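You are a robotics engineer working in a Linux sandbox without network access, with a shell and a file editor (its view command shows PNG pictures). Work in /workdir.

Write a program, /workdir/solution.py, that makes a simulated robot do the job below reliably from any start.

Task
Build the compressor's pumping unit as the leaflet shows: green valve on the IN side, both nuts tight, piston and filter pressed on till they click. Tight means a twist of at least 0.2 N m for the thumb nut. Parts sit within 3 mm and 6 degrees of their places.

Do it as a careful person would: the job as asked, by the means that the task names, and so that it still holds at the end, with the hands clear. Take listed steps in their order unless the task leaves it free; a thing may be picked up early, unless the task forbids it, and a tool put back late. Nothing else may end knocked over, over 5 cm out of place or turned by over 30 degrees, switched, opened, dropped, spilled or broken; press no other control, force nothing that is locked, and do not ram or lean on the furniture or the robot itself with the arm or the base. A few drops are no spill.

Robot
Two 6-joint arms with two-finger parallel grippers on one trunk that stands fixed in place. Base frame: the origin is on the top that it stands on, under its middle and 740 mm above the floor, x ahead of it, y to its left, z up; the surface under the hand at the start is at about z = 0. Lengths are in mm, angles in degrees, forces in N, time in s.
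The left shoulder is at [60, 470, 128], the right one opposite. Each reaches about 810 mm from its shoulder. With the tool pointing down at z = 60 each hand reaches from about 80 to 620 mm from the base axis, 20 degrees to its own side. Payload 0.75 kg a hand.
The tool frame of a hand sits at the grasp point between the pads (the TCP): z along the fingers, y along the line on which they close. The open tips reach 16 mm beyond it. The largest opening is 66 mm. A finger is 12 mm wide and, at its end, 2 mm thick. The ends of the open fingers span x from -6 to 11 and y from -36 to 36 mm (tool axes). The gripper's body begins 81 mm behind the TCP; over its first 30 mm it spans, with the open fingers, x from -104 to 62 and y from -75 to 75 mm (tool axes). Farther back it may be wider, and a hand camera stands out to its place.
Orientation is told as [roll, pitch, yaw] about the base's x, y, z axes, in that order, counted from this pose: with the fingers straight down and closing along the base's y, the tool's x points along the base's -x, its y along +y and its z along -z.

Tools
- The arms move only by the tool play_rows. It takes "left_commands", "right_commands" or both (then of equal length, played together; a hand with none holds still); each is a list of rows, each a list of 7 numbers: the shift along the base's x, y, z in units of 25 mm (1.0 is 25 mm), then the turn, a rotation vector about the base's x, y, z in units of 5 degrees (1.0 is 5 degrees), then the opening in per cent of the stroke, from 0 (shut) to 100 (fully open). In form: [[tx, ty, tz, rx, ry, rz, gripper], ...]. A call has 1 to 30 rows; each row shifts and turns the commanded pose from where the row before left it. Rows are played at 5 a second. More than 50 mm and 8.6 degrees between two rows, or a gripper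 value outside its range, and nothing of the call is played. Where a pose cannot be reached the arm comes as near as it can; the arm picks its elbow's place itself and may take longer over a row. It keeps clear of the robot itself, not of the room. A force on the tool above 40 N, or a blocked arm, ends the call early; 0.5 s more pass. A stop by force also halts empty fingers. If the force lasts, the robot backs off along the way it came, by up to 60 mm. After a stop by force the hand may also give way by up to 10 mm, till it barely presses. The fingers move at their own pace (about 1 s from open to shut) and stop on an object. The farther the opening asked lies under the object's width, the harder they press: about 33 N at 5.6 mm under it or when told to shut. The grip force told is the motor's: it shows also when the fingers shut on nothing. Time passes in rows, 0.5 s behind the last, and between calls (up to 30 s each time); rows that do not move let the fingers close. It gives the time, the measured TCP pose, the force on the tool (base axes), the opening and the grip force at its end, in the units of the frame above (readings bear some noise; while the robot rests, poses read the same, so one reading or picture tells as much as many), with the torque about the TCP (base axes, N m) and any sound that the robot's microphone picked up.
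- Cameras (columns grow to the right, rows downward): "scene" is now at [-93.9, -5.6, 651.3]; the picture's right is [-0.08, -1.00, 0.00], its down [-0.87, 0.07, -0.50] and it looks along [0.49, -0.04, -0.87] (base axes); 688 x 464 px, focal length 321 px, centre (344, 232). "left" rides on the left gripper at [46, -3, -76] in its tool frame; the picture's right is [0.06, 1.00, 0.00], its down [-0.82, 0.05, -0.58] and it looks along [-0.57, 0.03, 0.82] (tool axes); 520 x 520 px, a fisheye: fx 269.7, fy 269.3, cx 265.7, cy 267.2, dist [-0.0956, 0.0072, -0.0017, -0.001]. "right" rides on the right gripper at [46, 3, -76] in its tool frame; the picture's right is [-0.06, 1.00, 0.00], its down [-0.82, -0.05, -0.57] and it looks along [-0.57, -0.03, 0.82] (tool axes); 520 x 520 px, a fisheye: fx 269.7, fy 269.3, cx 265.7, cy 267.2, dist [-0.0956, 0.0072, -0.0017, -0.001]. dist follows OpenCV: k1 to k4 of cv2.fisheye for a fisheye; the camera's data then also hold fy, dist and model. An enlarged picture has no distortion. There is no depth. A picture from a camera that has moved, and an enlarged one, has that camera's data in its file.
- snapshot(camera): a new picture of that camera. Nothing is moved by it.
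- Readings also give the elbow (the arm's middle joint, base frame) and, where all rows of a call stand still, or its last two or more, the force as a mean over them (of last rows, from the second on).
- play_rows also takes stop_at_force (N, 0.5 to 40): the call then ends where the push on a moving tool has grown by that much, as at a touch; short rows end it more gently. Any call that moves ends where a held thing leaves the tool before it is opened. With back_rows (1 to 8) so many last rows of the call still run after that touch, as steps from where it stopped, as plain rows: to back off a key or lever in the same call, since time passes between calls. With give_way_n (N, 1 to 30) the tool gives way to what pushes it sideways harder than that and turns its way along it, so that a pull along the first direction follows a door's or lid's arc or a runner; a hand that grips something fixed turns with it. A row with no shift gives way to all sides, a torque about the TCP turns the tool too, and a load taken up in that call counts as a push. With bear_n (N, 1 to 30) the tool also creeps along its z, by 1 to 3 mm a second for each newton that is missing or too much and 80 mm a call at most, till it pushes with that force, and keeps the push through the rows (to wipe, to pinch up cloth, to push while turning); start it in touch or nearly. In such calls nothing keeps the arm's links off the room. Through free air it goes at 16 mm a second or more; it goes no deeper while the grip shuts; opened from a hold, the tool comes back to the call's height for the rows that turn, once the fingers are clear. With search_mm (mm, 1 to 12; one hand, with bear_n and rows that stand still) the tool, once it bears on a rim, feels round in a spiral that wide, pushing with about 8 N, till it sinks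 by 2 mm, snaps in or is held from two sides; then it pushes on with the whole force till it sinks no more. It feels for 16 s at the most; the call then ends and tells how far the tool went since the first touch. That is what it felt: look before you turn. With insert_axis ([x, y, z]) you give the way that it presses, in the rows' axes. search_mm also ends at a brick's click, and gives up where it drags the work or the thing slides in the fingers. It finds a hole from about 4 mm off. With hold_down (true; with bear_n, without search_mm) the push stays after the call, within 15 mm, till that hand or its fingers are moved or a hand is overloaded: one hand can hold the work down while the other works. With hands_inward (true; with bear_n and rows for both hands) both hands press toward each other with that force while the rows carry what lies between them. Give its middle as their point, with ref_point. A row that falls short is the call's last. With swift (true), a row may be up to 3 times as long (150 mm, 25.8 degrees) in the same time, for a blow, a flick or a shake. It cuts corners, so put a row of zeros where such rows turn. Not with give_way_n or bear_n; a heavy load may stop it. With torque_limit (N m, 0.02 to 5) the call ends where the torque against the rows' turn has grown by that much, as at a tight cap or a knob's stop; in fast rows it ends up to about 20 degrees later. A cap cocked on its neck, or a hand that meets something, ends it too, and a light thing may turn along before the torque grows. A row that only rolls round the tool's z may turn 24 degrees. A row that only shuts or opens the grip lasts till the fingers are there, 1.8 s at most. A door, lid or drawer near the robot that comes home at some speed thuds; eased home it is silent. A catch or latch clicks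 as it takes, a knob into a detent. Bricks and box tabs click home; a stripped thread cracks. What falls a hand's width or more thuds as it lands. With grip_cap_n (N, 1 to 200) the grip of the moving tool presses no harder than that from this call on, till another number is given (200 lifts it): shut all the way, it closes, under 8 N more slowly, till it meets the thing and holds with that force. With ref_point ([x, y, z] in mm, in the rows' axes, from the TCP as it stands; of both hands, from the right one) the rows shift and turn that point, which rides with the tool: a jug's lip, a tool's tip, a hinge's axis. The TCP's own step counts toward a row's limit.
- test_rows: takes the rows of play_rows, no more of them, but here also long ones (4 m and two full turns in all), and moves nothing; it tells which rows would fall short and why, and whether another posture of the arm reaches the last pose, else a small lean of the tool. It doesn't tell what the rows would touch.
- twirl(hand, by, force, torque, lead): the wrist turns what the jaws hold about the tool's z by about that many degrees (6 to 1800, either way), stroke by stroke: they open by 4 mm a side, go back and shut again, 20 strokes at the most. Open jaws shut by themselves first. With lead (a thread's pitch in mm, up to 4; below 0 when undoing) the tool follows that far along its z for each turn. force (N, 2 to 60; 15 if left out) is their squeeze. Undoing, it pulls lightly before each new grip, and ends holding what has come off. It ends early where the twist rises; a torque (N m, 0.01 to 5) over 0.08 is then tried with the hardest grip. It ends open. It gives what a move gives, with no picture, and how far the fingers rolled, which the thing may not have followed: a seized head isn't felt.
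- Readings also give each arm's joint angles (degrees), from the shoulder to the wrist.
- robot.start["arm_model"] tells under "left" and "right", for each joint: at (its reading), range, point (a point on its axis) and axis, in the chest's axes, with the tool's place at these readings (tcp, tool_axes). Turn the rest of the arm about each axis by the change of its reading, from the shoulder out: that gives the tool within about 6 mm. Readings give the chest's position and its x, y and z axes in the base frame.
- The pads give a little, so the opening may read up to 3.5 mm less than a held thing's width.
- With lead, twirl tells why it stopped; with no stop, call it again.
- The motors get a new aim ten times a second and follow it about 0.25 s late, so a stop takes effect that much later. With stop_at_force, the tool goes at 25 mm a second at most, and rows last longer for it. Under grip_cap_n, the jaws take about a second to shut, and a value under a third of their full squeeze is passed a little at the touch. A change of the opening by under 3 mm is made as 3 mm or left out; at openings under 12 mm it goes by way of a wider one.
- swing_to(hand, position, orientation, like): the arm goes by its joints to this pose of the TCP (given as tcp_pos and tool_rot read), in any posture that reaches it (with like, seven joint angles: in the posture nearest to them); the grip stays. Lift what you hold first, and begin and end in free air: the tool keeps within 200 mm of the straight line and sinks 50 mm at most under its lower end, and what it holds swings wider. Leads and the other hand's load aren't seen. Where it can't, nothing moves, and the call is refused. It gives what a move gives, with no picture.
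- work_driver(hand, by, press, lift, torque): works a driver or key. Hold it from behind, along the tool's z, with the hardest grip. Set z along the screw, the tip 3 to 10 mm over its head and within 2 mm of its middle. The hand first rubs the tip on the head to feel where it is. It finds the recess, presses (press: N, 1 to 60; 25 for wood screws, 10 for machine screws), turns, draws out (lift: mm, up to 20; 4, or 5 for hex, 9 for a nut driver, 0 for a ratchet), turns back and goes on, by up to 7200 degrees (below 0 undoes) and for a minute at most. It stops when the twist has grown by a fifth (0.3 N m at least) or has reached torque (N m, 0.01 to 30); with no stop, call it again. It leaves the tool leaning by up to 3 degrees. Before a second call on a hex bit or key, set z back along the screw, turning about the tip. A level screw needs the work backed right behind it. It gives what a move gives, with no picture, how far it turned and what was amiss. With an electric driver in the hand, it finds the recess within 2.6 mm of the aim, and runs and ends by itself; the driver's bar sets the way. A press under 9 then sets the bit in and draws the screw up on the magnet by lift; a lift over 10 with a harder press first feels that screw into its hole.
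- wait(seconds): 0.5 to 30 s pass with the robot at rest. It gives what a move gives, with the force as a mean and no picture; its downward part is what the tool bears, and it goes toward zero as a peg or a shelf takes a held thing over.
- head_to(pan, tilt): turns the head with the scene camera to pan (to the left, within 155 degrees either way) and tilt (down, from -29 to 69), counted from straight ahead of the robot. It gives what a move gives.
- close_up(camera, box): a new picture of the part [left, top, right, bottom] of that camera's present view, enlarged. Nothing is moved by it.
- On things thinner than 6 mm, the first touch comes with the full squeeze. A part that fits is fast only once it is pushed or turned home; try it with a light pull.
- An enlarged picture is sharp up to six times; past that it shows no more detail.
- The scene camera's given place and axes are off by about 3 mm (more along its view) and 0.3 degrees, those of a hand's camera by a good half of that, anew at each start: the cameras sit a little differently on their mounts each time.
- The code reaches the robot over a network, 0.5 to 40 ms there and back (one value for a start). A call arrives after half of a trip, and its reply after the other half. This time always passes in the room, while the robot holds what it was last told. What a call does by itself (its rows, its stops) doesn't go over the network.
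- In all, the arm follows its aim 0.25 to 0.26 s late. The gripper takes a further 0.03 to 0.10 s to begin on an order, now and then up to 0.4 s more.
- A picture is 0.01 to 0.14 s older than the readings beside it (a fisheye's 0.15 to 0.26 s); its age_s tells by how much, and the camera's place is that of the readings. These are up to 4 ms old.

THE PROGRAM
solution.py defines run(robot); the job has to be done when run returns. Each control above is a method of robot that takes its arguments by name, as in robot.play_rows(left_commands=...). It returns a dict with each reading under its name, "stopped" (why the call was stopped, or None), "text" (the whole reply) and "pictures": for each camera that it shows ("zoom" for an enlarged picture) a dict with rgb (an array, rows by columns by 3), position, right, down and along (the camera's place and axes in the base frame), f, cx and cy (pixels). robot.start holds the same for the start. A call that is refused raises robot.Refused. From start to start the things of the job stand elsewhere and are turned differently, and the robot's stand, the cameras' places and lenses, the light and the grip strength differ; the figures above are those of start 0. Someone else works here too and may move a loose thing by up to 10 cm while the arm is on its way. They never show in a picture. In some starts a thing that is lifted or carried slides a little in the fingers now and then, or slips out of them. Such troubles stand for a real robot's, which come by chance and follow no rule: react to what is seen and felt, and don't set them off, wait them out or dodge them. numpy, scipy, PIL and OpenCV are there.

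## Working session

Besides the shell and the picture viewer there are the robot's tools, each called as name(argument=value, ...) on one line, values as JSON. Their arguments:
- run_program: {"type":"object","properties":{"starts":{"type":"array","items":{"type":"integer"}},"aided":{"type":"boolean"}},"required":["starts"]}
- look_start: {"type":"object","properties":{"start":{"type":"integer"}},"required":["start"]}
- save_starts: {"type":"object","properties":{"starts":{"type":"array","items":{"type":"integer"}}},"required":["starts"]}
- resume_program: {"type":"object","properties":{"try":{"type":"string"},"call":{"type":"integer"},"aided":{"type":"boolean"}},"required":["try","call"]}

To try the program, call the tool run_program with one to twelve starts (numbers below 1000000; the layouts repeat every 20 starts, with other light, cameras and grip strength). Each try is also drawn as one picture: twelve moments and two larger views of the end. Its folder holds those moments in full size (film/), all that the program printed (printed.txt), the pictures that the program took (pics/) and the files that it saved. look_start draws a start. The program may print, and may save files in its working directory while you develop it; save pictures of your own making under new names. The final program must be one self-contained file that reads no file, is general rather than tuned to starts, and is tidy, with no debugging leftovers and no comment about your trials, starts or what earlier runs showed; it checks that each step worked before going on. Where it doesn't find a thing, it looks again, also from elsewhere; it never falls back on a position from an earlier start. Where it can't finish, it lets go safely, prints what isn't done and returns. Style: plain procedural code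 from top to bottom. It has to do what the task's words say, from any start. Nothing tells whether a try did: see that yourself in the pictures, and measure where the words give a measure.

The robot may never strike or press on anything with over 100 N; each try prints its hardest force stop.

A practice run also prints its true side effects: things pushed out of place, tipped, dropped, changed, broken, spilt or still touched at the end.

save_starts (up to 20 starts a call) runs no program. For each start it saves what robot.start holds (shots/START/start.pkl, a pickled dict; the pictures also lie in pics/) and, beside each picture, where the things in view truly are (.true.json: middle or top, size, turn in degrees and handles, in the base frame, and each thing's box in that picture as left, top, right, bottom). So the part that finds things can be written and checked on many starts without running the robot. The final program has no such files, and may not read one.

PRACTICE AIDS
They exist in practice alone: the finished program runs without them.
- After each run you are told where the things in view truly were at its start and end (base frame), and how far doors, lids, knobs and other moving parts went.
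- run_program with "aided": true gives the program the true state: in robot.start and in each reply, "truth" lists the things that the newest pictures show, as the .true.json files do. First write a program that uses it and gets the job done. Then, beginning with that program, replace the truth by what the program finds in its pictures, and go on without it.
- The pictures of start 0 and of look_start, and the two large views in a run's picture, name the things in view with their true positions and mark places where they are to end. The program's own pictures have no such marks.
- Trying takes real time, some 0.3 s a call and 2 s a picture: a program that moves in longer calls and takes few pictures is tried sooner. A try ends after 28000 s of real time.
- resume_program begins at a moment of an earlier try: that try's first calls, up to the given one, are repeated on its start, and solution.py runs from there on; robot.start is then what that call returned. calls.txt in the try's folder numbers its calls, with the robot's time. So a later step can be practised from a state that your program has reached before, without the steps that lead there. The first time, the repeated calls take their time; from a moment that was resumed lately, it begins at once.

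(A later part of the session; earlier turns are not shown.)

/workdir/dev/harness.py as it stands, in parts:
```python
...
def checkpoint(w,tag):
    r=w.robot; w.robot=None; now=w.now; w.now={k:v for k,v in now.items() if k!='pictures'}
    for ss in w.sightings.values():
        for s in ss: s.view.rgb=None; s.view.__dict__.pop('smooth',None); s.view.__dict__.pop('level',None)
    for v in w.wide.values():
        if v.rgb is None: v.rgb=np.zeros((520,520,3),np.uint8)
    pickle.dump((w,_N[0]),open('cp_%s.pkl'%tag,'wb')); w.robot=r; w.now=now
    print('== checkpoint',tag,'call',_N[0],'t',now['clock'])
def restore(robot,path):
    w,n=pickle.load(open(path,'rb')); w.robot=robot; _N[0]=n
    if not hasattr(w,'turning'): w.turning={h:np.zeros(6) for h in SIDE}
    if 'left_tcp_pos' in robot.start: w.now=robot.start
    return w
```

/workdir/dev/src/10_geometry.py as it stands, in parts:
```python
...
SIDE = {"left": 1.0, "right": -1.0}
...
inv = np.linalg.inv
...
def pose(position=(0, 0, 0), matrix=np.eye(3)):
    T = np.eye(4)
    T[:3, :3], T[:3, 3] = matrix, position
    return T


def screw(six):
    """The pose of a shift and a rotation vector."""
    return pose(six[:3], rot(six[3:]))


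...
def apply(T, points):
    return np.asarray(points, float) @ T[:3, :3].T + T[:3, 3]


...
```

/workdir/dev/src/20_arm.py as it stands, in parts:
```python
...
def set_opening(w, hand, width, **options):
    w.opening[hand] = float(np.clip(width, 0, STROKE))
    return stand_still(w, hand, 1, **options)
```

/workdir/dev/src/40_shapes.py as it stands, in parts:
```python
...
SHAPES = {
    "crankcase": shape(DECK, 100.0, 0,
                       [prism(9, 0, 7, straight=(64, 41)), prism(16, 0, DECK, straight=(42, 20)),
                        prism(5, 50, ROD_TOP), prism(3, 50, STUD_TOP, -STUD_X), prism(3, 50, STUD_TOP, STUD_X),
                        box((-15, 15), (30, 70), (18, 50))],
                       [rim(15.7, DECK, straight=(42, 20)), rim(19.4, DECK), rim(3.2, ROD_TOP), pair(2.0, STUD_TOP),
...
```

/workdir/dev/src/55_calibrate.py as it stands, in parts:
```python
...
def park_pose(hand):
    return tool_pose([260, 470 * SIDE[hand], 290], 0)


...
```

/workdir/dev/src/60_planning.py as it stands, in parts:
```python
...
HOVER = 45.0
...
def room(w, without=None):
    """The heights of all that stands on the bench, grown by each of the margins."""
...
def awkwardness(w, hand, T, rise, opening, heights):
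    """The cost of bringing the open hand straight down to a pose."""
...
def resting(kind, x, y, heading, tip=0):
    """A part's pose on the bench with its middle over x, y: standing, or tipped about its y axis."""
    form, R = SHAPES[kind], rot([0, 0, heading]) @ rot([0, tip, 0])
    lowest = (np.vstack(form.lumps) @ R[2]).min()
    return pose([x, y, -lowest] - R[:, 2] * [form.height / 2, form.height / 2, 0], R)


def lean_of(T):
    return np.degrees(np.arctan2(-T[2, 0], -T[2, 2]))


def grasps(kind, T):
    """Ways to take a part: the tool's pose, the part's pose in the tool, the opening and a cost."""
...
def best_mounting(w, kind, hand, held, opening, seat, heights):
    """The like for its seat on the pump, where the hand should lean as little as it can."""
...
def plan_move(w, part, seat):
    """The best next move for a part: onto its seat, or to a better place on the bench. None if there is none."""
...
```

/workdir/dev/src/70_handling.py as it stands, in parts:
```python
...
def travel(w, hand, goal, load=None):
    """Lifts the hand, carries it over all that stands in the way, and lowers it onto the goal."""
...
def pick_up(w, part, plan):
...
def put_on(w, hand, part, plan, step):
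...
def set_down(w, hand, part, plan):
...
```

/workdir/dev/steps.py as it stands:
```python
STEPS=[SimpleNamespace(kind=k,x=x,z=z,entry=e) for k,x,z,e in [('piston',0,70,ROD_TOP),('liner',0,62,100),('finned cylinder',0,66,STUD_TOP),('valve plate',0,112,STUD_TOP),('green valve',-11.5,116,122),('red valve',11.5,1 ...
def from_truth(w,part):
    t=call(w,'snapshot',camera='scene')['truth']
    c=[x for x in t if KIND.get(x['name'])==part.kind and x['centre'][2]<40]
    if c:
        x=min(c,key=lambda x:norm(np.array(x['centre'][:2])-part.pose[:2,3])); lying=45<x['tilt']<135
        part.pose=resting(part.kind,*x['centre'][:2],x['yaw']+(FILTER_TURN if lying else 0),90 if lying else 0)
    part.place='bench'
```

```bash
cd /workdir/dev/src; cat 50_edges.py 55_calibrate.py 60_planning.py
```

```text
# ---------------------------------------------------------------- fitting shapes to a picture's edges


def visible_edges(view, things, blockers=()):
    """Points and directions of the edges of (shape, pose) pairs that the view shows."""
    eye, edges, solids = view.pose[:3, 3], [], []
    for part, T in things:
        lines, local_eye = [part.rims], apply(inv(T), eye)
        for radius, low, high, x in part.walls:
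            dx, dy = local_eye[:2] - [x, 0]
            spread = np.arccos(min(1.0, radius / np.hypot(dx, dy)))
            for a in np.arctan2(dy, dx) + np.array([-spread, spread]) if spread > 0.8 else []:
                ends = np.array([[x + radius * np.cos(a), radius * np.sin(a), z] for z in (low, high)])
                lines.append(trace(ends, int(np.clip((high - low) / 3, 3, 25))))
        lines = np.vstack(lines)
        edges.append(np.hstack([apply(T, lines[:, :3]), lines[:, 3:] @ T[:3, :3].T]))
        solids += placed_solids(part.solids, T)
    edges = np.vstack(edges)
    fingers = [hull(apply(view.tool, lump)) for lump in finger_lumps(view.opening)] if view.hand else []
    points = edges[:, :3]
    clear = ~hidden(points, eye, solids, -0.4) & ~hidden(points, eye, [*blockers, *fingers], 1.0)
    return edges[clear & in_picture(view, project(view, points), 6)]


def edge_profiles(view, edges, frame, reach):
    """Edge strength across each edge, by half pixels, and how a screw in the frame moves the edge."""
    if not hasattr(view, "smooth"):
        image = view.rgb.astype(np.float32)
        view.smooth, view.level = blur(image, 0.9), blur(image.mean(2), 3) + 15
    points = edges[:, :3]
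    pixels = project(view, points)
    along = unit(project(view, points + 0.1 * edges[:, 3:]) - pixels)
    across = along[:, ::-1] * [1, -1]
    slope = np.column_stack([
        ((project(view, apply(frame @ screw(0.05 * k) @ inv(frame), points)) - pixels) * across).sum(1) / 0.05
        for k in np.eye(6)])
    offsets = np.arange(-2 * reach - 1, 2 * reach + 2) / 2
    grid = (pixels[:, None] + offsets[:, None] * across[:, None]).astype(np.float32)
    colour = np.mean([cv2.remap(view.smooth, grid + np.float32(d * along[:, None]), None, cv2.INTER_LINEAR,
                                borderMode=cv2.BORDER_REPLICATE) for d in (-1.5, 0, 1.5)], axis=0)
    level = cv2.remap(view.level, grid, None, cv2.INTER_LINEAR, borderMode=cv2.BORDER_REPLICATE)
    return norm(colour[:, 2:] - colour[:, :-2], axis=2) / level[:, 1:-1], slope


def edge_peaks(strength):
    """The strength, from 0 to 1, of the local peaks in each profile, and where they lie in pixels."""
    before, at, after = strength[:, :-2], strength[:, 1:-1], strength[:, 2:]
    peak = np.where((at > before) & (at >= after), np.clip((at - 0.025) / 0.1, 0, 1) ** 0.5, 0)
    middle = at.shape[1] // 2
    return peak, (np.arange(at.shape[1]) - middle + np.clip(peak_offset(before, at, after), -1, 1)) / 2


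def fit_edges(view, edges, frame, spread):
    """Moves the edges by a screw in the frame, of about this spread, till they lie on the picture's.

    Returns the motion and the share of the edges that the picture confirms."""
    if len(edges) < 20:
        return np.eye(4), 0.0
    spread, x = np.asarray(spread, float) + 1e-6, np.zeros(6)
    scale = np.median(norm(project(view, edges[:, :3] + view.pose[:3, 0]) - project(view, edges[:, :3]), axis=1))
    rows, random = np.arange(len(edges)), np.random.default_rng(0)

    def measure(reach):
        T = frame @ screw(x) @ inv(frame)
        moved = np.hstack([apply(T, edges[:, :3]), edges[:, 3:] @ T[:3, :3].T])
        strength, slope = edge_profiles(view, moved, frame, reach)
        return *edge_peaks(strength), slope

    widest = np.percentile(norm(measure(2)[2] * spread, axis=1), 90)
    for share, softness in ((1.3, 0.3), (0.5, 0.22), (0.2, 0.15)):
        peak, _, slope = measure(int(np.clip(3 * share * widest, 6, 90)))
        sigma = 2 * max(softness * scale, 0.12 * share * widest, 0.8)
        field = np.minimum(gaussian_filter1d(peak, sigma, mode="constant") * sigma * 2.5, 1.0)
        trials = np.vstack([np.zeros(6), random.normal(size=(2500, 6)) * spread * share])
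        index = np.rint(2 * trials @ slope.T).astype(int) + field.shape[1] // 2
        score = field[rows, np.clip(index, 0, field.shape[1] - 1)].mean(1)
        x = x + trials[np.argmax(score - 0.004 * (((x + trials) / spread) ** 2).sum(1))]
    for gate in np.maximum(np.array([0.5, 0.35, 0.25, 0.2, 0.2]) * scale, [2.0, 1.5, 1.2, 1.0, 1.0]):
        peak, where, slope = measure(int(3 * gate) + 2)
        pull = peak * np.exp(-0.5 * (where / gate) ** 2)
        best = pull.argmax(1)
        weight, miss = pull[rows, best], where[rows, best]
        normal = slope.T * weight / (2 * gate) ** 2
        x = x + np.linalg.solve(normal @ slope + np.diag(spread ** -2), normal @ miss - x / spread ** 2)
    return frame @ screw(x) @ inv(frame), float(np.mean(weight > 0.25))


# ---------------------------------------------------------------- calibration

TOUR = [((280, 330, 200), 0, 0), ((290, 150, 230), -90, 20), ((170, 210, 200), -150, 0),
        ((230, 70, 230), -60, -10), ((250, 260, 130), 20, 0)]


def park_pose(hand):
    return tool_pose([260, 470 * SIDE[hand], 290], 0)


def measure_mount(w, hand):
    """Finds the camera's place on the hand from the outline of the open fingers."""
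    edges = []
    for side in (-1, 1):
        tip, root = (finger_corners(section, w.now[hand + "_opening"], side) for section in FINGER[:2])
        upper = tip + 0.55 * (root - tip)
        edges += [trace([upper[3], tip[3]], 25), trace([tip[2], tip[0]], 14), trace([tip[0], upper[0]], 25)]
    edges = np.vstack(edges)
    view = close_up(w, hand, apply(true_pose(w, hand), edges[edges[:, 2] > 2, :3]), 8)
    view.pose = inv(view.tool) @ view.pose
    motion, share = fit_edges(view, edges[in_picture(view, project(view, edges[:, :3]), 6)], np.eye(4),
                              [2, 2, 3, 0, 0, 0])
    if share > 0.85:
        w.mount[hand] = w.error[hand][12:15] - motion[:3, 3] @ view.pose[:3, :3]


def calibrate(w):
    """Maps the bench, then has each hand look at it from several postures. Returns the map's tiles."""
    for hand in SIDE:
        move(w, hand, park_pose(hand))
    call(w, "head_to", pan=0, tilt=62)
    tiles = bench_tiles(w)
    w.grain = grain(flatten(tiles))
    for hand, s in SIDE.items():
        for (x, y, z), yaw, lean in TOUR:
            move(w, hand, tool_pose([x, s * y, z], s * yaw, lean), rest=2)
            sight(w, hand)
            if hand not in w.mount and len(w.sightings[hand]) >= 3:
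                measure_mount(w, hand)
        move(w, hand, shifted(true_pose(w, hand), 100 * UP), park_pose(hand))
    fit_head_camera(w, tiles)
    return tiles


def new_world(robot):
    w = SimpleNamespace(robot=robot, now=robot.start, opening={hand: STROKE for hand in SIDE},
                        error={"left": np.zeros(18), "right": np.zeros(18), "scene": np.zeros(6)},
                        turning={hand: np.zeros(6) for hand in SIDE},
                        sightings={hand: [] for hand in SIDE}, mount={}, camera_on_tool={}, wide={})
    for camera, picture in robot.start["pictures"].items():
        w.wide[camera] = view_of(w, camera, picture)
    return w


# ---------------------------------------------------------------- planning
# The room is a map of heights. A part is a namespace of kind, pose and place ("bench", "hand", "pump").

PAD = np.array([2.5, 0.0, 11.0])
MARGINS = {1.5: np.inf, 5.0: 2.0, 11.0: 0.6}
HOVER = 45.0


def easel_lumps(T):
    """The leaning leaflet as steps; its frame stands in the middle of its front edge."""
    return [apply(T, box((z / 2 - 4, 200), (-212, 212), (0, z + 10))) for z in range(0, 270, 10)]


def room(w, without=None):
    """The heights of all that stands on the bench, grown by each of the margins."""
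    lumps = [prism(46, 0, 30), prism(24, 0, 600, -4), *w.furniture]
    for hand in SIDE:
        lumps += [lump + shoulder(hand) * [1, 1, 0] for lump in (prism(106, 0, 22), prism(68, 0, 150))]
    for part in w.parts:
        if part is not without and part.place != "hand":
            lumps += [apply(part.pose, lump) for lump in SHAPES[part.kind].lumps]
    heights = np.full(MAP_SIZE, -100, np.float32)
    for lump in sorted(lumps, key=lambda lump: lump[:, 2].max()):
        outline = cv2.convexHull(np.rint(lump[:, 1::-1] - MAP_CORNER[::-1]).astype(np.int32))
        cv2.fillConvexPoly(heights, outline, float(lump[:, 2].max()))
    return {margin: np.maximum(cv2.dilate(heights, disc(margin)) + margin, 0) for margin in MARGINS}


def disc(radius):
    return cv2.getStructuringElement(cv2.MORPH_ELLIPSE, (2 * int(radius) + 1,) * 2)


def skin(lump, step=7.0):
    """Points all over a lump with a box's eight corners."""
    corners = lump.reshape(2, 2, 2, 3)
    counts = [int(norm(np.diff(corners, axis=k), axis=-1).max() / step) + 2 for k in range(3)]
    weights = [np.linspace([1, 0], [0, 1], n) for n in counts]
    outside = np.ones(counts, bool)
    outside[1:-1, 1:-1, 1:-1] = False
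    return np.einsum("ai,bj,ck,ijkn->abcn", *weights, corners)[outside]


@cache
def hand_points(opening):
    return np.vstack([skin(lump, 5.0) for lump in finger_lumps(opening)] + [skin(lump, 9.0) for lump in PALM])


def clash(heights, points):
    """How far the deepest of the points lies under the heights."""
    cells = np.clip(np.rint(points[:, :2] - MAP_CORNER).astype(int), 0, np.subtract(MAP_SIZE, 1))
    return (heights[cells[:, 0], cells[:, 1]] - points[:, 2]).max()


def strain(w, hand, T):
    """A cost that grows as the joints near their ends, and is infinite past them."""
    q = joints_for(w, hand, T)
    slack = np.array([(75.6 - q[0]) / 3, (q[2] - 24) / 25, (170 - q[2]) / 10, (110 - abs(q[3])) / 40,
                      (124 - q[4]) / 6, (q[4] - 15) / 15, (171 - abs(q[5])) / 30])
    return np.inf if slack.min() < 0 else np.sum(np.maximum(1 - slack, 0) ** 2) + (q[5] / 300) ** 2


def awkwardness(w, hand, T, rise, opening, heights):
    """The cost of bringing the open hand straight down to a pose."""
    cost = strain(w, hand, T)
    cost = cost if cost == np.inf else max(cost, strain(w, hand, shifted(T, rise * UP)))
    if cost < np.inf:
        points = apply(T, hand_points(opening))
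        cost += next((fine for margin, fine in MARGINS.items() if clash(heights[margin], points) > 0), 0.0)
    return cost


def alike(kind, T):
    """The poses in which a part looks as in this one, with its y axis level."""
    step = 15 if SHAPES[kind].round and abs(T[2, 2]) > 0.9 else 180
    return [T @ screw([0, 0, 0, 0, 0, angle]) for angle in range(0, 360, step)]


def resting(kind, x, y, heading, tip=0):
    """A part's pose on the bench with its middle over x, y: standing, or tipped about its y axis."""
    form, R = SHAPES[kind], rot([0, 0, heading]) @ rot([0, tip, 0])
    lowest = (np.vstack(form.lumps) @ R[2]).min()
    return pose([x, y, -lowest] - R[:, 2] * [form.height / 2, form.height / 2, 0], R)


def lean_of(T):
    return np.degrees(np.arctan2(-T[2, 0], -T[2, 2]))


def grasps(kind, T):
    """Ways to take a part: the tool's pose, the part's pose in the tool, the opening and a cost."""
    form, stands = SHAPES[kind], T[2, 2] > 0.9
    if form.round:
        styles = [(0, 0, form.width, 0.0)] + [(0, 90, form.height, 1.0)] * int(abs(T[2, 2]) < 0.5)
    else:
        styles = [(along, twist, form.width, (along / 18) ** 2 + abs(twist) / 1.5)
                  for along in (0, -15, 15, -30, 30) for twist in (0, -8, 8, -16, 16)]
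    for frame in alike(kind, T):
        for along, twist, width, cost in styles:
            point = apply(frame, [along, 0, form.grip if stands else form.height / 2])
            yaw, opening = np.degrees(np.arctan2(-frame[0, 1], frame[1, 1])) + twist, min(STROKE, width + 18)
            for lean in range(-45, 60, 5):
                tool = tool_pose(point, yaw, lean) @ pose(-PAD)
                lowest = apply(tool, finger_corners(FINGER[0], 0, 1))[:, 2].min()
                tool = shifted(tool, max(0.0, 2.8 - lowest) * UP)
                yield tool, inv(tool) @ frame, opening, cost + (lean / 35) ** 2


def fingers_clear(kind, held, opening):
    """Whether the open hand keeps off the part itself."""
    points = apply(inv(held), hand_points(opening))
    return all((points @ planes[:, :3].T + planes[:, 3]).max(1).min() > 1.2 for planes in SHAPES[kind].solids)


def best_release(w, hand, held, opening, goals, rise, heights, screwed=False):
    """The cheapest goal for a part that is held so: cost, goal, and how far the hand can turn clockwise from it."""
    costs = np.array([awkwardness(w, hand, goal @ inv(held), rise, opening - 8, heights) for goal in goals])
    sweeps = np.zeros(len(goals))
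    if screwed:
        means = np.cumsum([np.roll(costs, k) for k in range(21)], axis=0)[4:].T / np.arange(5, 22)
        totals = means + 450 / np.arange(60, 301, 15)
        costs, sweeps = totals.min(1), 60 + 15 * totals.argmin(1)
    best = int(np.argmin(costs))
    return costs[best], goals[best], sweeps[best]


def best_mounting(w, kind, hand, held, opening, seat, heights):
    """The like for its seat on the pump, where the hand should lean as little as it can."""
    lean = abs(lean_of(seat @ inv(held)))
    if lean > (36 if SHAPES[kind].round else 51):
        return np.inf, None, 0
    cost, goal, sweep = best_release(w, hand, held, opening, alike(kind, seat), STUD_TOP + 20 - seat[2, 3], heights,
                                     kind == "nut")
    return cost + (lean / (15 if kind == "nut" else 25)) ** 2, goal, sweep


def robot_allows(w, hand, T):
    """Asks the robot whether the arm keeps clear of its own body on the way down to a pose."""
    start, goal = read_pose(w, hand), forward(hand, joints_for(w, hand, T))
    high = [within_reach(hand, pose([*P[:2, 3], 200], P[:3, :3])) for P in (start, goal)]
    rows = rows_of(w, hand, [start, high[0], *route(hand, *high)[2::4], high[1], shifted(goal, HOVER * UP), goal])
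    return hand + " hand would fall short" not in call(w, "test_rows", **{hand + "_commands": rows})


def within_reach(hand, T):
    """The pose, drawn in toward the shoulder as far as the arm needs."""
    wrist = wrist_of(hand, T)
    excess = np.hypot(*wrist[:2]) - np.sqrt(597.0 ** 2 - wrist[2] ** 2)
    return shifted(T, -max(excess, 0.0) * unit(wrist * [1, 1, 0]))


def resting_places(w, part, mounting, heights):
    """Clear places for a part on the bench, cheapest first: the cost of going on from there, and its poses."""
    kind, places = part.kind, []
    clearance = cv2.distanceTransform((heights[1.5] == 0).astype(np.uint8), cv2.DIST_L2, 3)
    for x, y in np.mgrid[170:421:36, -360:361:36].reshape(2, -1).T:
        free = clearance[x - MAP_CORNER[0], y - MAP_CORNER[1]] - SHAPES[kind].length / 2
        cost = min(mounting[hand] + strain(w, hand, tool_pose([x, y, 90], -60 * SIDE[hand])) for hand in SIDE)
        cost += 2.5 + (40 / max(free, 1)) ** 2 + norm([x, y] - part.pose[:2, 3]) / 300
        if free > 22 and cost < np.inf:
            places.append((cost, [resting(kind, x, y, heading) for heading in range(0, 360, 15)]))
    places.sort(key=lambda place: place[0])
    if part.pose[2, 2] < 0.9:
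        for cost, upright in places[:40:2]:
            for hand in SIDE:
                x, y = upright[0][:2, 3]
                outward = np.degrees(np.arctan2(y - shoulder(hand)[1], x - shoulder(hand)[0]))
                for heading in (outward, outward + 180):
                    lying = resting(kind, x, y, heading, 90)
                    places.append((cost + 8 + raising_cost(w, kind, hand, lying, heading, heights), [lying]))
    return sorted((place for place in places if place[0] < np.inf), key=lambda place: place[0])


def raising_cost(w, kind, hand, lying, heading, heights):
    """The cost of standing a lying part up where it lies."""
    upright, costs = resting(kind, *apply(lying, [0, 0, SHAPES[kind].height / 2])[:2], heading), [np.inf]
    for tool, held, opening, _ in grasps(kind, lying):
        for goal in (upright, upright @ screw([0, 0, 0, 0, 0, 180])):
            after = goal @ inv(held)
            if max(abs(lean_of(tool)), abs(lean_of(after))) < 56 and tool[:3, 1] @ after[:3, 1] > 0.9:
                costs.append(sum(awkwardness(w, hand, T, HOVER, opening, heights) for T in (tool, after)))
    return min(costs)


def plan_move(w, part, seat):
    """The best next move for a part: onto its seat, or to a better place on the bench. None if there is none."""
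    kind, heights = part.kind, room(w, part)
    mounting = {hand: min(best_mounting(w, kind, hand, held, opening, seat, heights)[0] + cost
                          for tool, held, opening, cost in grasps(kind, resting(kind, 0, 0, 0))
                          if not SHAPES[kind].round or tool[1, 1] > 0.999) for hand in SIDE}
    places, onwards = resting_places(w, part, mounting, heights), {}

    def onward(hand, held, opening):
        best = (*best_mounting(w, kind, hand, held, opening, seat, heights), True)
        for place_cost, goals in places:
            lean = lean_of(goals[0] @ inv(held))
            if abs(lean) < 56 and place_cost + (lean / 50) ** 2 < best[0]:
                cost, goal, _ = best_release(w, hand, held, opening, goals, HOVER, heights)
                best = min(best, (place_cost + (lean / 50) ** 2 + cost, goal, 0, False), key=lambda way: way[0])
        return best

    picks = [SimpleNamespace(hand=hand, tool=tool, held=held, opening=opening,
                             cost=cost + awkwardness(w, hand, tool, HOVER, opening, heights))
             for tool, held, opening, cost in grasps(kind, part.pose) for hand in SIDE]
    picks = sorted((pick for pick in picks if pick.cost < np.inf), key=lambda pick: pick.cost)
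    for _ in range(40):
        best, best_total = None, np.inf
        for pick in picks:
            if pick.cost + min(mounting.values()) - 1 < best_total:
                key = (pick.hand, *np.round(pick.held[:3], 2).ravel())
                if key not in onwards:
                    clear = fingers_clear(kind, pick.held, pick.opening)
                    onwards[key] = onward(pick.hand, pick.held, pick.opening) if clear else (np.inf, None, 0, False)
                cost, pick.goal, pick.sweep, pick.final = onwards[key]
                if pick.cost + cost < best_total:
                    best, best_total = pick, pick.cost + cost
        if best is None or robot_allows(w, best.hand, best.tool):
            return best
        picks = [pick for pick in picks if pick is not best]
    return None
```

```bash
cd /workdir/dev/src; cat 70_handling.py; cd ..; for f in build.sh harness.py truthw.py steps.py exp16.py tplan.py; do echo "### $f"; cat $f; done
```

```text
# ---------------------------------------------------------------- handling


class Setback(Exception):
    """A step did not go as planned."""


def must(reply):
    if reply["stopped"]:
        raise Setback(reply["stopped"])
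    return reply


def corners_of(kind, T):
    return apply(T, np.vstack(SHAPES[kind].lumps))


def travel(w, hand, goal, load=None):
    """Lifts the hand, carries it over all that stands in the way, and lowers it onto the goal."""
    heights, start = room(w)[11.0], true_pose(w, hand)
    points = hand_points(round(w.now[hand + "_opening"]))
    if load:
        form = SHAPES[load.kind]
        bounds = box(*np.outer([form.length, form.width], [-0.5, 0.5]), (0, form.height))
        points = np.vstack([points, apply(load.held, skin(bounds))])
    for z in np.arange(max(start[2, 3], goal[2, 3]), 420, 15):
        first, last = (within_reach(hand, pose([*T[:2, 3], z], T[:3, :3])) for T in (start, goal))
        if all(clash(heights, apply(T, points)) < -12 for T in [first, *route(hand, first, last, 15)]):
            break
    for _ in range(3):
        if true_pose(w, hand)[2, 3] < z - 8:
            must(move(w, hand, shifted(first, 5 * UP), step=25))
    must(move(w, hand, last, step=40))
    must(move(w, hand, goal, step=20, rest=2))


def miss_of(w, hand, goal):
    return true_pose(w, hand)[:3, 3] - goal[:3, 3]


def settle(w, hand, goal, within):
    """Comes down to a pose in free air. The joints stick at small steps, so each try starts from above."""
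    must(move(w, hand, shifted(goal, 9 * UP), step=10))
    trail = [miss_of(w, hand, goal)]  #D
    for tries in range(6):
        must(move(w, hand, shifted(goal, 8 * UP), goal, step=5))
        miss, goal = miss_of(w, hand, goal), pose(goal[:3, 3], true_pose(w, hand)[:3, :3])
        trail.append(miss)  #D
        if norm(miss * [1, 1, 0.5]) < within * (1 + tries / 8):
            break
    log('  settle', *trail)  #D


def sink(w, hand, depth):
    """Goes straight down by so much, or till something holds the tool up. Returns the depth that is left."""
    stage, owed = 9.0, 0.0
    trail = []  #D
    while depth > 0.7 and owed < 9:
        before, stage = true_pose(w, hand)[2, 3], min(stage, depth + 2)
        reply = nudge(w, hand, -stage * UP, step=5)
        gain = before - true_pose(w, hand)[2, 3]
        depth, owed = depth - gain, stage - gain + owed * (gain < 2.5)
        trail.append('%.0f>%.1f' % (stage, gain))  #D
        stage = 5.0 if owed > 3 else 16.0
        if reply["stopped"]:
            break
    log('  sink', *trail, 'left %.1f' % depth, w.now[hand + '_ft_force'])  #D
    return depth


def others_solids(w, *skipped):
    return [planes for part in w.parts if all(part is not other for other in skipped)
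            for planes in placed_solids(SHAPES[part.kind].solids, part.pose)]


def locate(w, hand, part):
    """Measures a part on the bench with the hand's camera. Returns the motion of its pose."""
    view = close_up(w, hand, corners_of(part.kind, part.pose), 16)
    form, frame = SHAPES[part.kind], pose(apply(part.pose, [0, 0, SHAPES[part.kind].height / 2]))
    total, turns = np.eye(4), not (form.round and abs(part.pose[2, 2]) > 0.9)
    for spread in ([4, 4, 0.5, 0, 0, 4 * turns], [1, 1, 0.5, 0, 0, turns]):
        edges = visible_edges(view, [(form, total @ part.pose)], others_solids(w, part))
        motion, share = fit_edges(view, edges, total @ frame, spread)
        total = motion @ total
    keep(view, edges, motion); log('  locate', part.kind, (total @ part.pose - part.pose)[:3, 3], round(share, 2))
    if share < 0.55:
        raise Setback("the %s is not where it was" % part.kind)
    return total


def check_hold(w, hand, part):
    """Measures how the part sits in the fingers."""
    part.pose = true_pose(w, hand) @ part.held
    view = close_up(w, hand, corners_of(part.kind, part.pose), 16)
    before = part.held
    for spread in ([2, 0.6, 2, 1, 3, 2 * (not SHAPES[part.kind].round)], [0.7, 0.3, 0.7, 0.5, 1, not SHAPES[part.kind].round]):
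        edges = visible_edges(view, [(SHAPES[part.kind], view.tool @ part.held)])
        motion, share = fit_edges(view, edges, view.tool @ pose(PAD), spread)
        part.held = inv(view.tool) @ motion @ view.tool @ part.held
    keep(view, edges, motion); log('  hold', (part.held - before)[:3, 3], rotvec(part.held[:3, :3] @ before[:3, :3].T), round(share, 2), w.now[hand + '_opening'])
    if share < 0.5:
        raise Setback("the %s is not held as it should be" % part.kind)


def pick_up(w, part, plan):
    hand = plan.hand
    w.opening[hand] = plan.opening
    travel(w, hand, shifted(plan.tool, HOVER * UP))
    sight(w, hand)
    motion = locate(w, hand, part)
    part.pose, grasp = motion @ part.pose, motion @ plan.tool
    settle(w, hand, grasp, 1.6)
    set_opening(w, hand, 0)
    part.held, part.place = inv(true_pose(w, hand)) @ grasp @ plan.held, "hand"
    log('  gripped', w.now[hand + '_opening'], w.now[hand + '_grip_force'], true_pose(w, hand)[:3, 3] - grasp[:3, 3])  #D
    must(move(w, hand, shifted(grasp, HOVER * UP), step=10, rest=2))
    check_hold(w, hand, part)


def pump_things(w):
    return [(SHAPES[part.kind], part.pose) for part in w.parts if part.place == "pump"]


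def locate_pump(w, hand, load=None):
    """Measures the pump as it stands with the hand's camera."""
    view = close_up(w, hand, apply(w.crankcase.pose, box((-50, 50), (-30, 30), (DECK, STUD_TOP))))
    blockers = placed_solids(SHAPES[load.kind].solids, view.tool @ load.held) if load else []
    edges = visible_edges(view, [(SHAPES["crankcase"], w.crankcase.pose)], others_solids(w, w.crankcase, load) + blockers)
    motion, share = fit_edges(view, edges, w.crankcase.pose @ pose([0, 0, 110]), w.pump_spread)
    keep(view, edges, motion); log('  pump', (motion @ w.crankcase.pose @ pose([0, 0, 110]) - w.crankcase.pose @ pose([0, 0, 110]))[:3, 3], rotvec(motion[:3, :3]), round(share, 2), len(edges))
    if share > 0.6:
        for part in w.parts:
            if part.place == "pump":
                part.pose = motion @ part.pose
        w.pump_spread = [1, 1, 0.5, 0, 0, 0.3]


def foot_of(w, hand, part):
    """Where the held part's foot is in the pump's frame."""
    return (inv(w.crankcase.pose) @ true_pose(w, hand) @ part.held)[:3, 3]


def press_home(w, hand, part):
    """Presses harder and harder till the part clicks."""
    for force in (13, 17, 20, 23):
        reply = stand_still(w, hand, 7, bear_n=force, insert_axis=[0, 0, -1])
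        log('  press', force, foot_of(w, hand, part), w.now[hand + '_ft_force'])  #D
        if reply.get("heard"):
            return True
    return False


def swing(w, hand, T, axis, first, last, **options):
    """Takes the tool round an upright axis, from one angle past the pose T to another, sinking as the thread does."""
    radius = norm((T[:3, 3] - WRIST_TO_TCP * T[:3, 2] - axis)[:2])
    count = int(np.ceil(abs(last - first) / min(22.0, 570 / radius)))
    goals = [pose(axis) @ screw([0, 0, PITCH * angle / 360, 0, 0, angle]) @ pose(-axis) @ T
             for angle in np.linspace(first, last, count + 1)[1:]]
    return move(w, hand, *goals, swift=True, **options)


def twist_of(w, hand):
    """The torque against a clockwise turn, less the wrist's own friction."""
    along = true_pose(w, hand)[:3, 2]
    return (np.dot(w.now[hand + "_ft_torque"], along) + 0.045) / along[2]


def screw_down(w, hand, part, plan, seat):
    """Turns a nut that stands on its stud, stroke by stroke, till it is tight."""
    axis, turned, firm = seat[:3, 3], 0.0, 0
    while turned < 3400:
        start = true_pose(w, hand)
        if firm:
            twists = []
            while len(twists) < 6 and max(twists, default=0) < 0.29:
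                must(swing(w, hand, true_pose(w, hand), axis, 0, -5))
                twists.append(twist_of(w, hand))
            log('  firm', np.array(twists) * 10, w.now[hand + '_opening'])  #D
            if max(twists) > (0.26 if firm < 3 else 0.2):
                return True
            firm = firm + 1 if max(twists) > 0.1 else 0
        else:
            reply = swing(w, hand, start, axis, 0, -plan.sweep, torque_limit=0.15)
            firm = int(bool(reply["stopped"]) or twist_of(w, hand) > 0.12)
        angle = (-rotvec(true_pose(w, hand)[:3, :3] @ start[:3, :3].T)[2] + 20) % 360 - 20
        turned += angle + 150 * (firm > 3)
        log('  stroke', round(angle), round(turned), round(twist_of(w, hand), 2), (inv(true_pose(w, hand)) @ np.r_[axis[:2], 160, 1])[:3], w.now[hand + '_opening'], w.now[hand + '_ft_force'])  #D
        must(set_opening(w, hand, 37))
        grip = shifted(seat, (max(NUT_TRAVEL - PITCH * turned / 360, 0) - 2) * UP) @ inv(plan.held)
        must(swing(w, hand, grip, axis, -max(angle, 5), 0))
        set_opening(w, hand, 17)
        if w.now[hand + "_opening"] < 22:
            raise Setback("the nut has come off its stud")
    return False


def put_on(w, hand, part, plan, step):
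    seat = inv(w.crankcase.pose) @ plan.goal
    rise = (STUD_TOP + 20 - step.z) * UP
    travel(w, hand, shifted(plan.goal @ inv(part.held), rise), part)
    for attempt in range(4):
        sight(w, hand)
        check_hold(w, hand, part)
        locate_pump(w, hand, part)
        goal = w.crankcase.pose @ seat @ inv(part.held)
        settle(w, hand, shifted(goal, (step.entry - step.z + 4) * UP), 1.0)
        left = sink(w, hand, miss_of(w, hand, goal)[2])
        log('  foot at', foot_of(w, hand, part))  #D
        if left < 3 or step.kind in ('nut', 'piston', 'filter'): break
        must(move(w, hand, shifted(goal, rise), step=10, rest=2))
    if step.kind == 'nut': log(screw_down(w, hand, part, plan, w.crankcase.pose @ seat))
    if step.kind in ('piston', 'filter'): log(press_home(w, hand, part))
    set_opening(w, hand, plan.opening - 8)
    part.pose, part.place = w.crankcase.pose @ seat, "pump"
    must(nudge(w, hand, (STUD_TOP + 25 - step.z) * UP, step=15, rest=2))


def set_down(w, hand, part, plan):
    goal = plan.goal @ inv(part.held)
    travel(w, hand, shifted(goal, HOVER * UP), part)
    check_hold(w, hand, part)
    goal = plan.goal @ inv(part.held)
    settle(w, hand, shifted(goal, 4 * UP), 3)
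    sink(w, hand, miss_of(w, hand, goal)[2])
    set_opening(w, hand, plan.opening)
    part.pose, part.place = plan.goal, "bench"
    must(move(w, hand, shifted(goal, HOVER * UP), step=10))


### build.sh
#!/bin/bash
cd /workdir; cat dev/src/[1-8]*.py dev/harness.py dev/truthw.py dev/steps.py dev/$1 > solution.py; python3 -m py_compile solution.py
### harness.py
import pickle,os,time
np.set_printoptions(precision=1,suppress=True,linewidth=200)
_K=[0]; _W=[None]
def log(*a):
    print(*a)
def keep(view,edges,motion=np.eye(4)):
    im=np.ascontiguousarray((255*(view.rgb/255.)**.65).astype(np.uint8))
    if len(edges):
        for p in project(view,apply(motion,edges[:,:3])): cv2.circle(im,(int(p[0]*16),int(p[1]*16)),14,(255,0,255),-1,cv2.LINE_AA,4)
    cv2.putText(im,str(_K[0]),(5,25),0,.9,(255,255,255),2)
    cv2.imwrite('fit%03d.jpg'%_K[0],im[...,::-1]); print('[%d]'%_K[0],end=''); _K[0]+=1
_call=call; _N=[0]
def call(w,name,**a):
    _N[0]+=1; _W[0]=w
    r=_call(w,name,**a)
    extra={k:v for k,v in r.items() if v and k not in _STD and 'joints allow' not in k and 'mean force' not in k} if name!='test_rows' else {}
    if extra: print("  >>",_N[0],name,"; ".join(str(v)[:90] if k in ("stopped","heard") else k[:40]+":"+str(v)[:110] for k,v in extra.items() if not k.startswith("stopped in")))
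    return r
_STD={'text','clock','chest position','chest axes','head pan, tilt','pictures','arm_model','truth'}|{h+k for h in SIDE for k in ('_tcp_pos','_tool_rot','_ft_force','_ft_torque','_opening','_grip_force','_joint angles','_elbow',"_mean force","_mean torque")}
def checkpoint(w,tag):
    r=w.robot; w.robot=None; now=w.now; w.now={k:v for k,v in now.items() if k!='pictures'}
    for ss in w.sightings.values():
        for s in ss: s.view.rgb=None; s.view.__dict__.pop('smooth',None); s.view.__dict__.pop('level',None)
    for v in w.wide.values():
        if v.rgb is None: v.rgb=np.zeros((520,520,3),np.uint8)
    pickle.dump((w,_N[0]),open('cp_%s.pkl'%tag,'wb')); w.robot=r; w.now=now
    print('== checkpoint',tag,'call',_N[0],'t',now['clock'])
def restore(robot,path):
    w,n=pickle.load(open(path,'rb')); w.robot=robot; _N[0]=n
    if not hasattr(w,'turning'): w.turning={h:np.zeros(6) for h in SIDE}
    if 'left_tcp_pos' in robot.start: w.now=robot.start
    return w
### truthw.py
KIND={'cylinder liner':'liner','finned cylinder':'finned cylinder','valve plate':'valve plate','inlet valve':'green valve','outlet valve':'red valve','cylinder head':'head','black spacer':'spacer','piston':'piston','thumb nut':'nut','intake filter':'filter'}
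CRANK={10:(230,-120),12:(180,-20),18:(230,-120)}
EASEL={10:(540,-100,-88),12:(500,-70,-92),16:(490,-20,-90),18:(540,-130,-88)}
def parts_from_truth(w,truth,layout=None):
    w.parts=[]; c=CRANK.get(layout); e=EASEL.get(layout)
    for t in truth:
        if t['name']=='pump crankcase': c=t['centre'][:2]
        if t['name']=='leaflet': e=(*t['centre'][:2],t['yaw'])
        if t['name'] in KIND:
            k=KIND[t['name']]; lying=45<t['tilt']<135
            w.parts.append(SimpleNamespace(kind=k,pose=resting(k,*t['centre'][:2],t['yaw']+(FILTER_TURN if lying else 0),90 if lying else 0),place='bench'))
    w.crankcase=SimpleNamespace(kind='crankcase',pose=pose([c[0]-10,c[1],0],rot([0,0,-90])),place='pump'); w.parts.append(w.crankcase)
    w.furniture=easel_lumps(pose([*e[:2],0],rot([0,0,e[2]+90]))@pose([-97,0,0]))
FILTER_TURN=180
### steps.py
STEPS=[SimpleNamespace(kind=k,x=x,z=z,entry=e) for k,x,z,e in [('piston',0,70,ROD_TOP),('liner',0,62,100),('finned cylinder',0,66,STUD_TOP),('valve plate',0,112,STUD_TOP),('green valve',-11.5,116,122),('red valve',11.5,116,122),('head',0,122,STUD_TOP),('spacer',-34,146,STUD_TOP),('spacer',34,146,STUD_TOP),('nut',-34,154,STUD_TOP),('nut',34,154,STUD_TOP),('filter',0,146,158)]]
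def from_truth(w,part):
    t=call(w,'snapshot',camera='scene')['truth']
    c=[x for x in t if KIND.get(x['name'])==part.kind and x['centre'][2]<40]
    if c:
        x=min(c,key=lambda x:norm(np.array(x['centre'][:2])-part.pose[:2,3])); lying=45<x['tilt']<135
        part.pose=resting(part.kind,*x['centre'][:2],x['yaw']+(FILTER_TURN if lying else 0),90 if lying else 0)
    part.place='bench'
### exp16.py
def run(robot):
    w=restore(robot,'/workdir/runs/023_start0/cp_8.pkl')
    for i,step in list(enumerate(STEPS))[9:]:
        part=[p for p in w.parts if p.kind==step.kind and p.place=='bench'][0]
        while part.place!='pump':
            plan=plan_move(w,part,w.crankcase.pose@pose([step.x,0,step.z]))
            print(step.kind,plan.hand,lean_of(plan.tool),plan.final,plan.sweep,lean_of(plan.goal@inv(plan.held)))
            if w.busy not in (None,plan.hand): travel(w,w.busy,park_pose(w.busy))
            w.busy=plan.hand
            try: pick_up(w,part,plan)
            except Setback as e:
                print(e); set_opening(w,plan.hand,66); travel(w,w.busy,park_pose(w.busy)); from_truth(w,part); continue
            put_on(w,plan.hand,part,plan,step) if plan.final else set_down(w,plan.hand,part,plan)
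        w.part=part; w.plan=plan
        checkpoint(w,str(i))
    travel(w,w.busy,park_pose(w.busy))
### tplan.py
from lib import *
import time
exec(open('truthw.py').read())
L=pickle.load(open('layouts.pkl','rb'))
def robot_allows(w,h,T): return True
import lib; lib.robot_allows=robot_allows
STEPS=[('piston',0,72),('liner',0,62),('finned cylinder',0,66),('valve plate',0,112),('green valve',-11.5,116),('red valve',11.5,116),('head',0,122),('spacer',-34,146),('spacer',34,146),('nut',-34,154),('nut',34,154),('filter',0,146)]
for s in map(int,sys.argv[1:]):
    w=SimpleNamespace(error={h:np.zeros(18) for h in SIDE}); parts_from_truth(w,L[s],s); out=[]; t0=time.time()
    for k,x,z in STEPS:
        part=[p for p in w.parts if p.kind==k and p.place=='bench'][0]; seat=w.crankcase.pose@pose([x,0,z]); o=k[:3]+':'
        for i in range(4):
            p=plan_move(w,part,seat)
            if p is None: o+='NONE'; break
            o+='%s%d/%d%s'%(p.hand[0].upper(),round(lean_of(p.tool)),round(lean_of(p.goal@inv(p.held))),'!' if p.cost>4 else '')
            if p.sweep: o+='s%d'%p.sweep
            tw=np.degrees(np.arcsin(abs(p.held[1,0]))) if not SHAPES[k].round else 0
            if tw>1: o+='t%d'%round(tw)
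            if not p.final and p.goal[2,2]<.9: o+='lie'
            part.pose=p.goal
            if p.final: break
            o+='>'
        part.pose=seat; part.place='pump'; out.append(o)
    print(s,w.crankcase.pose[:2,3].astype(int),' '.join(out),'%.0fs'%(time.time()-t0),flush=True)
```

View /workdir/start0/pics/000_scene.png

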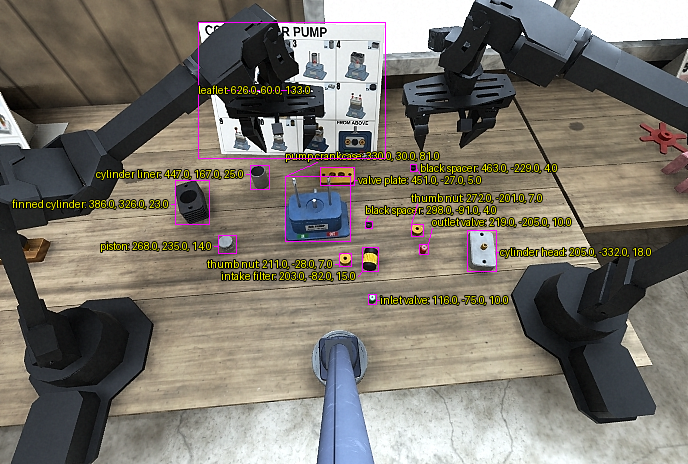

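```bash
cd /workdir/dev; python3 - <<'E'
p='src/60_planning.py'; s=open(p).read()
old=s[s.index("    if part.pose[2, 2] < 0.9:\n        for cost, upright"):s.index("def plan_move")]
new='''    if part.pose[2, 2] < 0.9:
        for cost, upright in places[:40:4]:
            for heading in range(0, 360, 30):
                lying = resting(kind, *upright[0][:2, 3], heading, 90)
                places.append((cost + 8 + raising_cost(w, kind, lying, heading, heights), [lying]))
    return sorted((place for place in places if place[0] < np.inf), key=lambda place: place[0])


def raising_cost(w, kind, lying, heading, heights):
    """The cost of standing a lying part up where it lies."""
    upright, costs = resting(kind, *apply(lying, [0, 0, SHAPES[kind].height / 2])[:2], heading), [np.inf]
    for tool, held, opening, _ in grasps(kind, lying):
        for goal in (upright, upright @ screw([0, 0, 0, 0, 0, 180])) if abs(abs(lean_of(tool)) - 45) < 1 else ():
            after = goal @ inv(held)
            if abs(lean_of(after)) < 56 and tool[:3, 1] @ after[:3, 1] > 0.9:
                costs += [sum(awkwardness(w, hand, T, HOVER, opening, heights) for T in (tool, after)) for hand in SIDE]
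    return min(costs)


'''
s=s.replace(old,new); open(p,'w').write(s)
E
cat lib.py; (python3 tplan.py 0 2 6 7 > /tmp/a.txt &  python3 tplan.py 9 10 16 18 > /tmp/b.txt; wait); cat /tmp/a.txt /tmp/b.txt
```

```text
import glob as _g
for _f in sorted(_g.glob('/workdir/dev/src/[1-8]*.py')): exec(compile(open(_f).read(),_f,'exec'))
import pickle,glob,sys,json,os
from util import montage,loadpic
np.set_printoptions(precision=2,suppress=True,linewidth=170)
def draw(view,edges,T=np.eye(4),col=(255,0,255),im=None,gamma=0.65):
    if im is None: im=np.ascontiguousarray((255*(view.rgb/255.)**gamma).astype(np.uint8))
    for p in project(view,apply(T,edges[:,:3])): cv2.circle(im,(int(p[0]*16),int(p[1]*16)),14,col,-1,cv2.LINE_AA,4)
    return im
0 [320  30] pis:L-5/-5 lin:L5/5 fin:L5/5 val:R15/15 gre:R15/15 red:R10/10 hea:R15/15 spa:R20/20 spa:R5/5 nut:R5/5>L0/0s300 nut:R0/0s300 fil:R0/0lie>R55/-35 27s
2 [270  80] pis:L-5/-5 lin:L0/0 fin:L0/0 val:L5/5 gre:R-20/-20 red:R15/15 hea:R25/25 spa:R25/25 spa:L10/10 nut:L25/25s300 nut:R15/15s120 fil:L30/30lie>L55/-35 24s
6 [220 -20] pis:L-5/-5 lin:L5/5 fin:L5/5 val:L15/15 gre:R0/0 red:R-5/-5 hea:R0/0 spa:R0/0 spa:R0/0 nut:R0/0s300 nut:R0/0s300 fil:R10/10lie>R55/-35 25s
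7 [270 -20] pis:L-5/-5 lin:L10/10 fin:L10/10 val:L5/5 gre:L15/15 red:L15/15 hea:R0/0 spa:R5/5 spa:R0/0 nut:R0/0s300 nut:R5/5s300 fil:R-40/-40lie>R55/-35 22s
9 [220 -70] pis:R-5/-5 lin:L15/15 fin:L15/15 val:R15/15 gre:R0/0 red:R0/0 hea:R-35/-35!t16 spa:R-20/-20 spa:R10/10 nut:R-15/-15s210 nut:R0/0s300 fil:R0/0lie>R-35/55>R0/0 22s
10 [ 220 -120] pis:L30/30 lin:L25/25 fin:R0/0 val:L25/25 gre:R0/0 red:R0/0 hea:R0/0 spa:R0/0 spa:R-5/-5 nut:R-5/-5s300 nut:R0/0s300 fil:NONE 12s
16 [170 -20] pis:L15/15 lin:R10/10 fin:L20/20 val:L45/45!t8 gre:R10/10 red:R10/10 hea:R15/15 spa:R-20/-20 spa:R-5/-5 nut:R-10/-10s120 nut:R50/50>R0/0s300 fil:NONE 13s
18 [ 220 -120] pis:R-5/-5 lin:L30/30 fin:L30/30!t16 val:L25/25 gre:R0/0 red:R0/0 hea:R0/0 spa:R0/0 spa:R0/0 nut:R0/0s300 nut:R0/0s300 fil:R25/25lie>R55/-35 25s
```

```bash
cd /workdir/dev; python3 - <<'E'
p='src/60_planning.py'; s=open(p).read()
s=s.replace('''    if lean > (36 if SHAPES[kind].round else 51):
        return np.inf, None, 0''','''    forced = kind in ("piston", "nut", "filter")
    if lean > (31 if forced else 36 if SHAPES[kind].round else 51):
        return np.inf, None, 0''')
s=s.replace('''(lean / (15 if kind == "nut" else 25))''','''(lean / (15 if forced else 25))''')
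s=s.replace("range(-45, 60, 5)","range(-55, 60, 5)")
open(p,'w').write(s)
E
cat > exp17.py <<'E'
def run(robot):
    w=restore(robot,'/workdir/runs/027_start0/cp_10.pkl')
    for i,step in list(enumerate(STEPS))[11:]:
        part=[p for p in w.parts if p.kind==step.kind and p.place=='bench'][0]
        while part.place!='pump':
            plan=plan_move(w,part,w.crankcase.pose@pose([step.x,0,step.z]))
            print(step.kind,plan.hand,lean_of(plan.tool),plan.final,plan.goal[:3,3],lean_of(plan.goal@inv(plan.held)))
            if w.busy not in (None,plan.hand): travel(w,w.busy,park_pose(w.busy))
            w.busy=plan.hand
            try: pick_up(w,part,plan)
            except Setback as e:
                print(e); set_opening(w,plan.hand,66); travel(w,w.busy,park_pose(w.busy)); from_truth(w,part); continue
            put_on(w,plan.hand,part,plan,step) if plan.final else set_down(w,plan.hand,part,plan)
        checkpoint(w,str(i))
    travel(w,w.busy,park_pose(w.busy))
E
./build.sh exp17.py; ls ../runs | tail -3
```

```text
025_start0
026_start0
027_start0
```

resume_program(try="027_start0", call=482, aided=true)

```text
start 0: the program crashed; ended at 819 s after 93 calls; force stops 0; side effects: none; picture: runs/028_start0/film.png
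truly, at the start (base frame, mm): cylinder liner middle [447.0, 167.0, 25.0], turned 58.0 degrees; finned cylinder middle [386.0, 326.0, 23.0], turned 18.0 degrees; valve plate middle [451.0, -27.0, 5.0], turned -94.0 degrees; inlet valve middle [116.0, -75.0, 10.0], turned 42.0 degrees; outlet valve middle [219.0, -205.0, 10.0], turned -43.0 degrees; cylinder head middle [205.0, -332.0, 18.0], turned -13.0 degrees; black spacer middle [298.0, -91.0, 4.0], turned -96.0 degrees; black spacer middle [463.0, -229.0, 4.0], turned -155.0 degrees; piston middle [268.0, 235.0, 14.0], turned 77.0 degrees; thumb nut middle [272.0, -201.0, 7.0], turned 159.0 degrees; thumb nut middle [211.0, -28.0, 7.0], turned -103.0 degrees; intake filter middle [203.0, -82.0, 15.0], turned -14.0 degrees; pump crankcase middle [330.0, 30.0, 81.0], turned -90.0 degrees; leaflet middle [626.0, 60.0, 133.0], turned -97.0 degrees
truly, at the end (base frame, mm): finned cylinder middle [319.0, 30.0, 89.0], turned -90.0 degrees; valve plate middle [319.0, 30.0, 117.0], turned -89.0 degrees; cylinder head middle [318.0, 30.0, 140.0], turned 91.0 degrees; black spacer middle [319.0, -4.0, 150.0], turned -121.0 degrees; thumb nut middle [319.0, 64.0, 160.0], turned 156.0 degrees; thumb nut middle [319.0, -4.0, 160.0], turned -67.0 degrees; intake filter middle [170.0, 145.0, 22.0], turned -108.0 degrees; pump crankcase middle [329.0, 30.0, 81.0], turned -90.0 degrees
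filter right 19.999999999999996 False [206.  122.   14.8] 19.999999999999996
[0]  locate filter [-0.8 -2.2 -0.2] 0.77
  settle [-1.5  0.3  8.4] [ 1.7 -2.   0.6] [-1.7  1.2 -0.6] [ 0.7 -1.3 -0.7]
  gripped 28.1 33.3 [ 0.7 -1.4 -1.1]
[1]  hold [ 1.6  1.6 -0.6] [-1.3 -0.7  0. ] 0.92 28.1
[2]  hold [ 0.1 -0.  -0. ] [-0.5  0.  -0. ] 0.87 28.1
  settle [-1.5 -0.8 10.6] [ 0.2 -0.  -0. ]
  sink 6>3.3 left 0.7 [2.3, 5.2, 8.3]
filter left 40.0 False [170. 144.  -0.] -50.0
[3]  locate filter [-5.5  2.3  0.5] 0.94
  settle [0.5 0.6 8.5] [-0.9 -0.1  1.2]
  gripped 27.9 33.0 [-1.1  0.3  0.2]
[4]  hold [ 0.9 -1.8  0.3] [0.2 0.7 0. ] 0.93 27.9
[5]  hold [ 0.1 -0.  -0.1] [0.1 0.  0. ] 0.93 27.9
  settle [0.5 0.9 8.2] [-0.2 -0.4 -0.8]
  sink 5>3.8 left -0.6 [-0.1, 1.0, 6.9]
Traceback (most recent call last):
  File "solution.py", line 1204, in run
    print(step.kind,plan.hand,lean_of(plan.tool),plan.final,plan.goal[:3,3],lean_of(plan.goal@inv(plan.held)))
                    ^^^^^^^^^
AttributeError: 'NoneType' object has no attribute 'hand'
```

```bash
cd /workdir/dev; cat > t4.py <<'E'
from lib import *
exec(open('harness.py').read())
w,n=pickle.load(open('/workdir/runs/027_start0/cp_10.pkl','rb'))
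part=[p for p in w.parts if p.kind=='filter'][0]
part.pose=resting('filter',170,144,0)
seat=w.crankcase.pose@pose([0,0,146]); heights=room(w,part); kind='filter'
for hand in SIDE:
    print(hand,[(round(lean_of(tool)),round(best_mounting(w, kind, hand, held, opening, seat, heights)[0],1)) for tool, held, opening, cost in grasps(kind, resting(kind, 0, 0, 0)) if tool[1,1]>.999])
def robot_allows(w,h,T): print('ask',h,T[:3,3],lean_of(T)); return True
p=plan_move(w,part,seat); print(p.hand,p.cost,p.final)
E
python3 t4.py; tail -45 ../runs/028_start0/calls.txt | cut -c1-150 | tail -5
```

```text
left [(-55, inf), (-50, inf), (-45, inf), (-40, inf), (-35, inf), (-30, np.float64(4.2)), (-25, np.float64(3.0)), (-20, np.float64(2.0)), (-15, np.float64(1.2)), (-10, np.float64(0.6)), (-5, np.float64(0.3)), (0, np.float64(0.2)), (5, np.float64(0.1)), (10, np.float64(0.4)), (15, np.float64(1.0)), (20, np.float64(1.8)), (25, np.float64(2.8)), (30, np.float64(4.0)), (35, inf), (40, inf), (45, inf), (50, inf), (55, inf)]
right [(-55, inf), (-50, inf), (-45, inf), (-40, inf), (-35, inf), (-30, np.float64(4.2)), (-25, np.float64(3.0)), (-20, np.float64(2.0)), (-15, np.float64(1.5)), (-10, np.float64(2.2)), (-5, np.float64(inf)), (0, np.float64(inf)), (5, np.float64(inf)), (10, np.float64(inf)), (15, np.float64(1.1)), (20, np.float64(1.8)), (25, np.float64(2.8)), (30, np.float64(4.0)), (35, inf), (40, inf), (45, inf), (50, inf), (55, inf)]
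571 818.5 s test_rows
572 818.6 s test_rows
573 818.6 s test_rows
574 818.6 s test_rows
575 818.6 s test_rowsTraceback (most recent call last):
  File "/workdir/dev/t4.py", line 10, in <module>
    p=plan_move(w,part,seat); print(p.hand,p.cost,p.final)
  File "/workdir/dev/src/60_planning.py", line 214, in plan_move
    if best is None or robot_allows(w, best.hand, best.tool):
                       ~~~~~~~~~~~~^^^^^^^^^^^^^^^^^^^^^^^^^
  File "/workdir/dev/src/60_planning.py", line 142, in robot_allows
    return hand + " hand would fall short" not in call(w, "test_rows", **{hand + "_commands": rows})
                                                  ~~~~^^^^^^^^^^^^^^^^^^^^^^^^^^^^^^^^^^^^^^^^^^^^^^
  File "/workdir/dev/src/20_arm.py", line 10, in call
    reply = getattr(w.robot, name)(**arguments)
            ~~~~~~~^^^^^^^^^^^^^^^
AttributeError: 'NoneType' object has no attribute 'test_rows'
```

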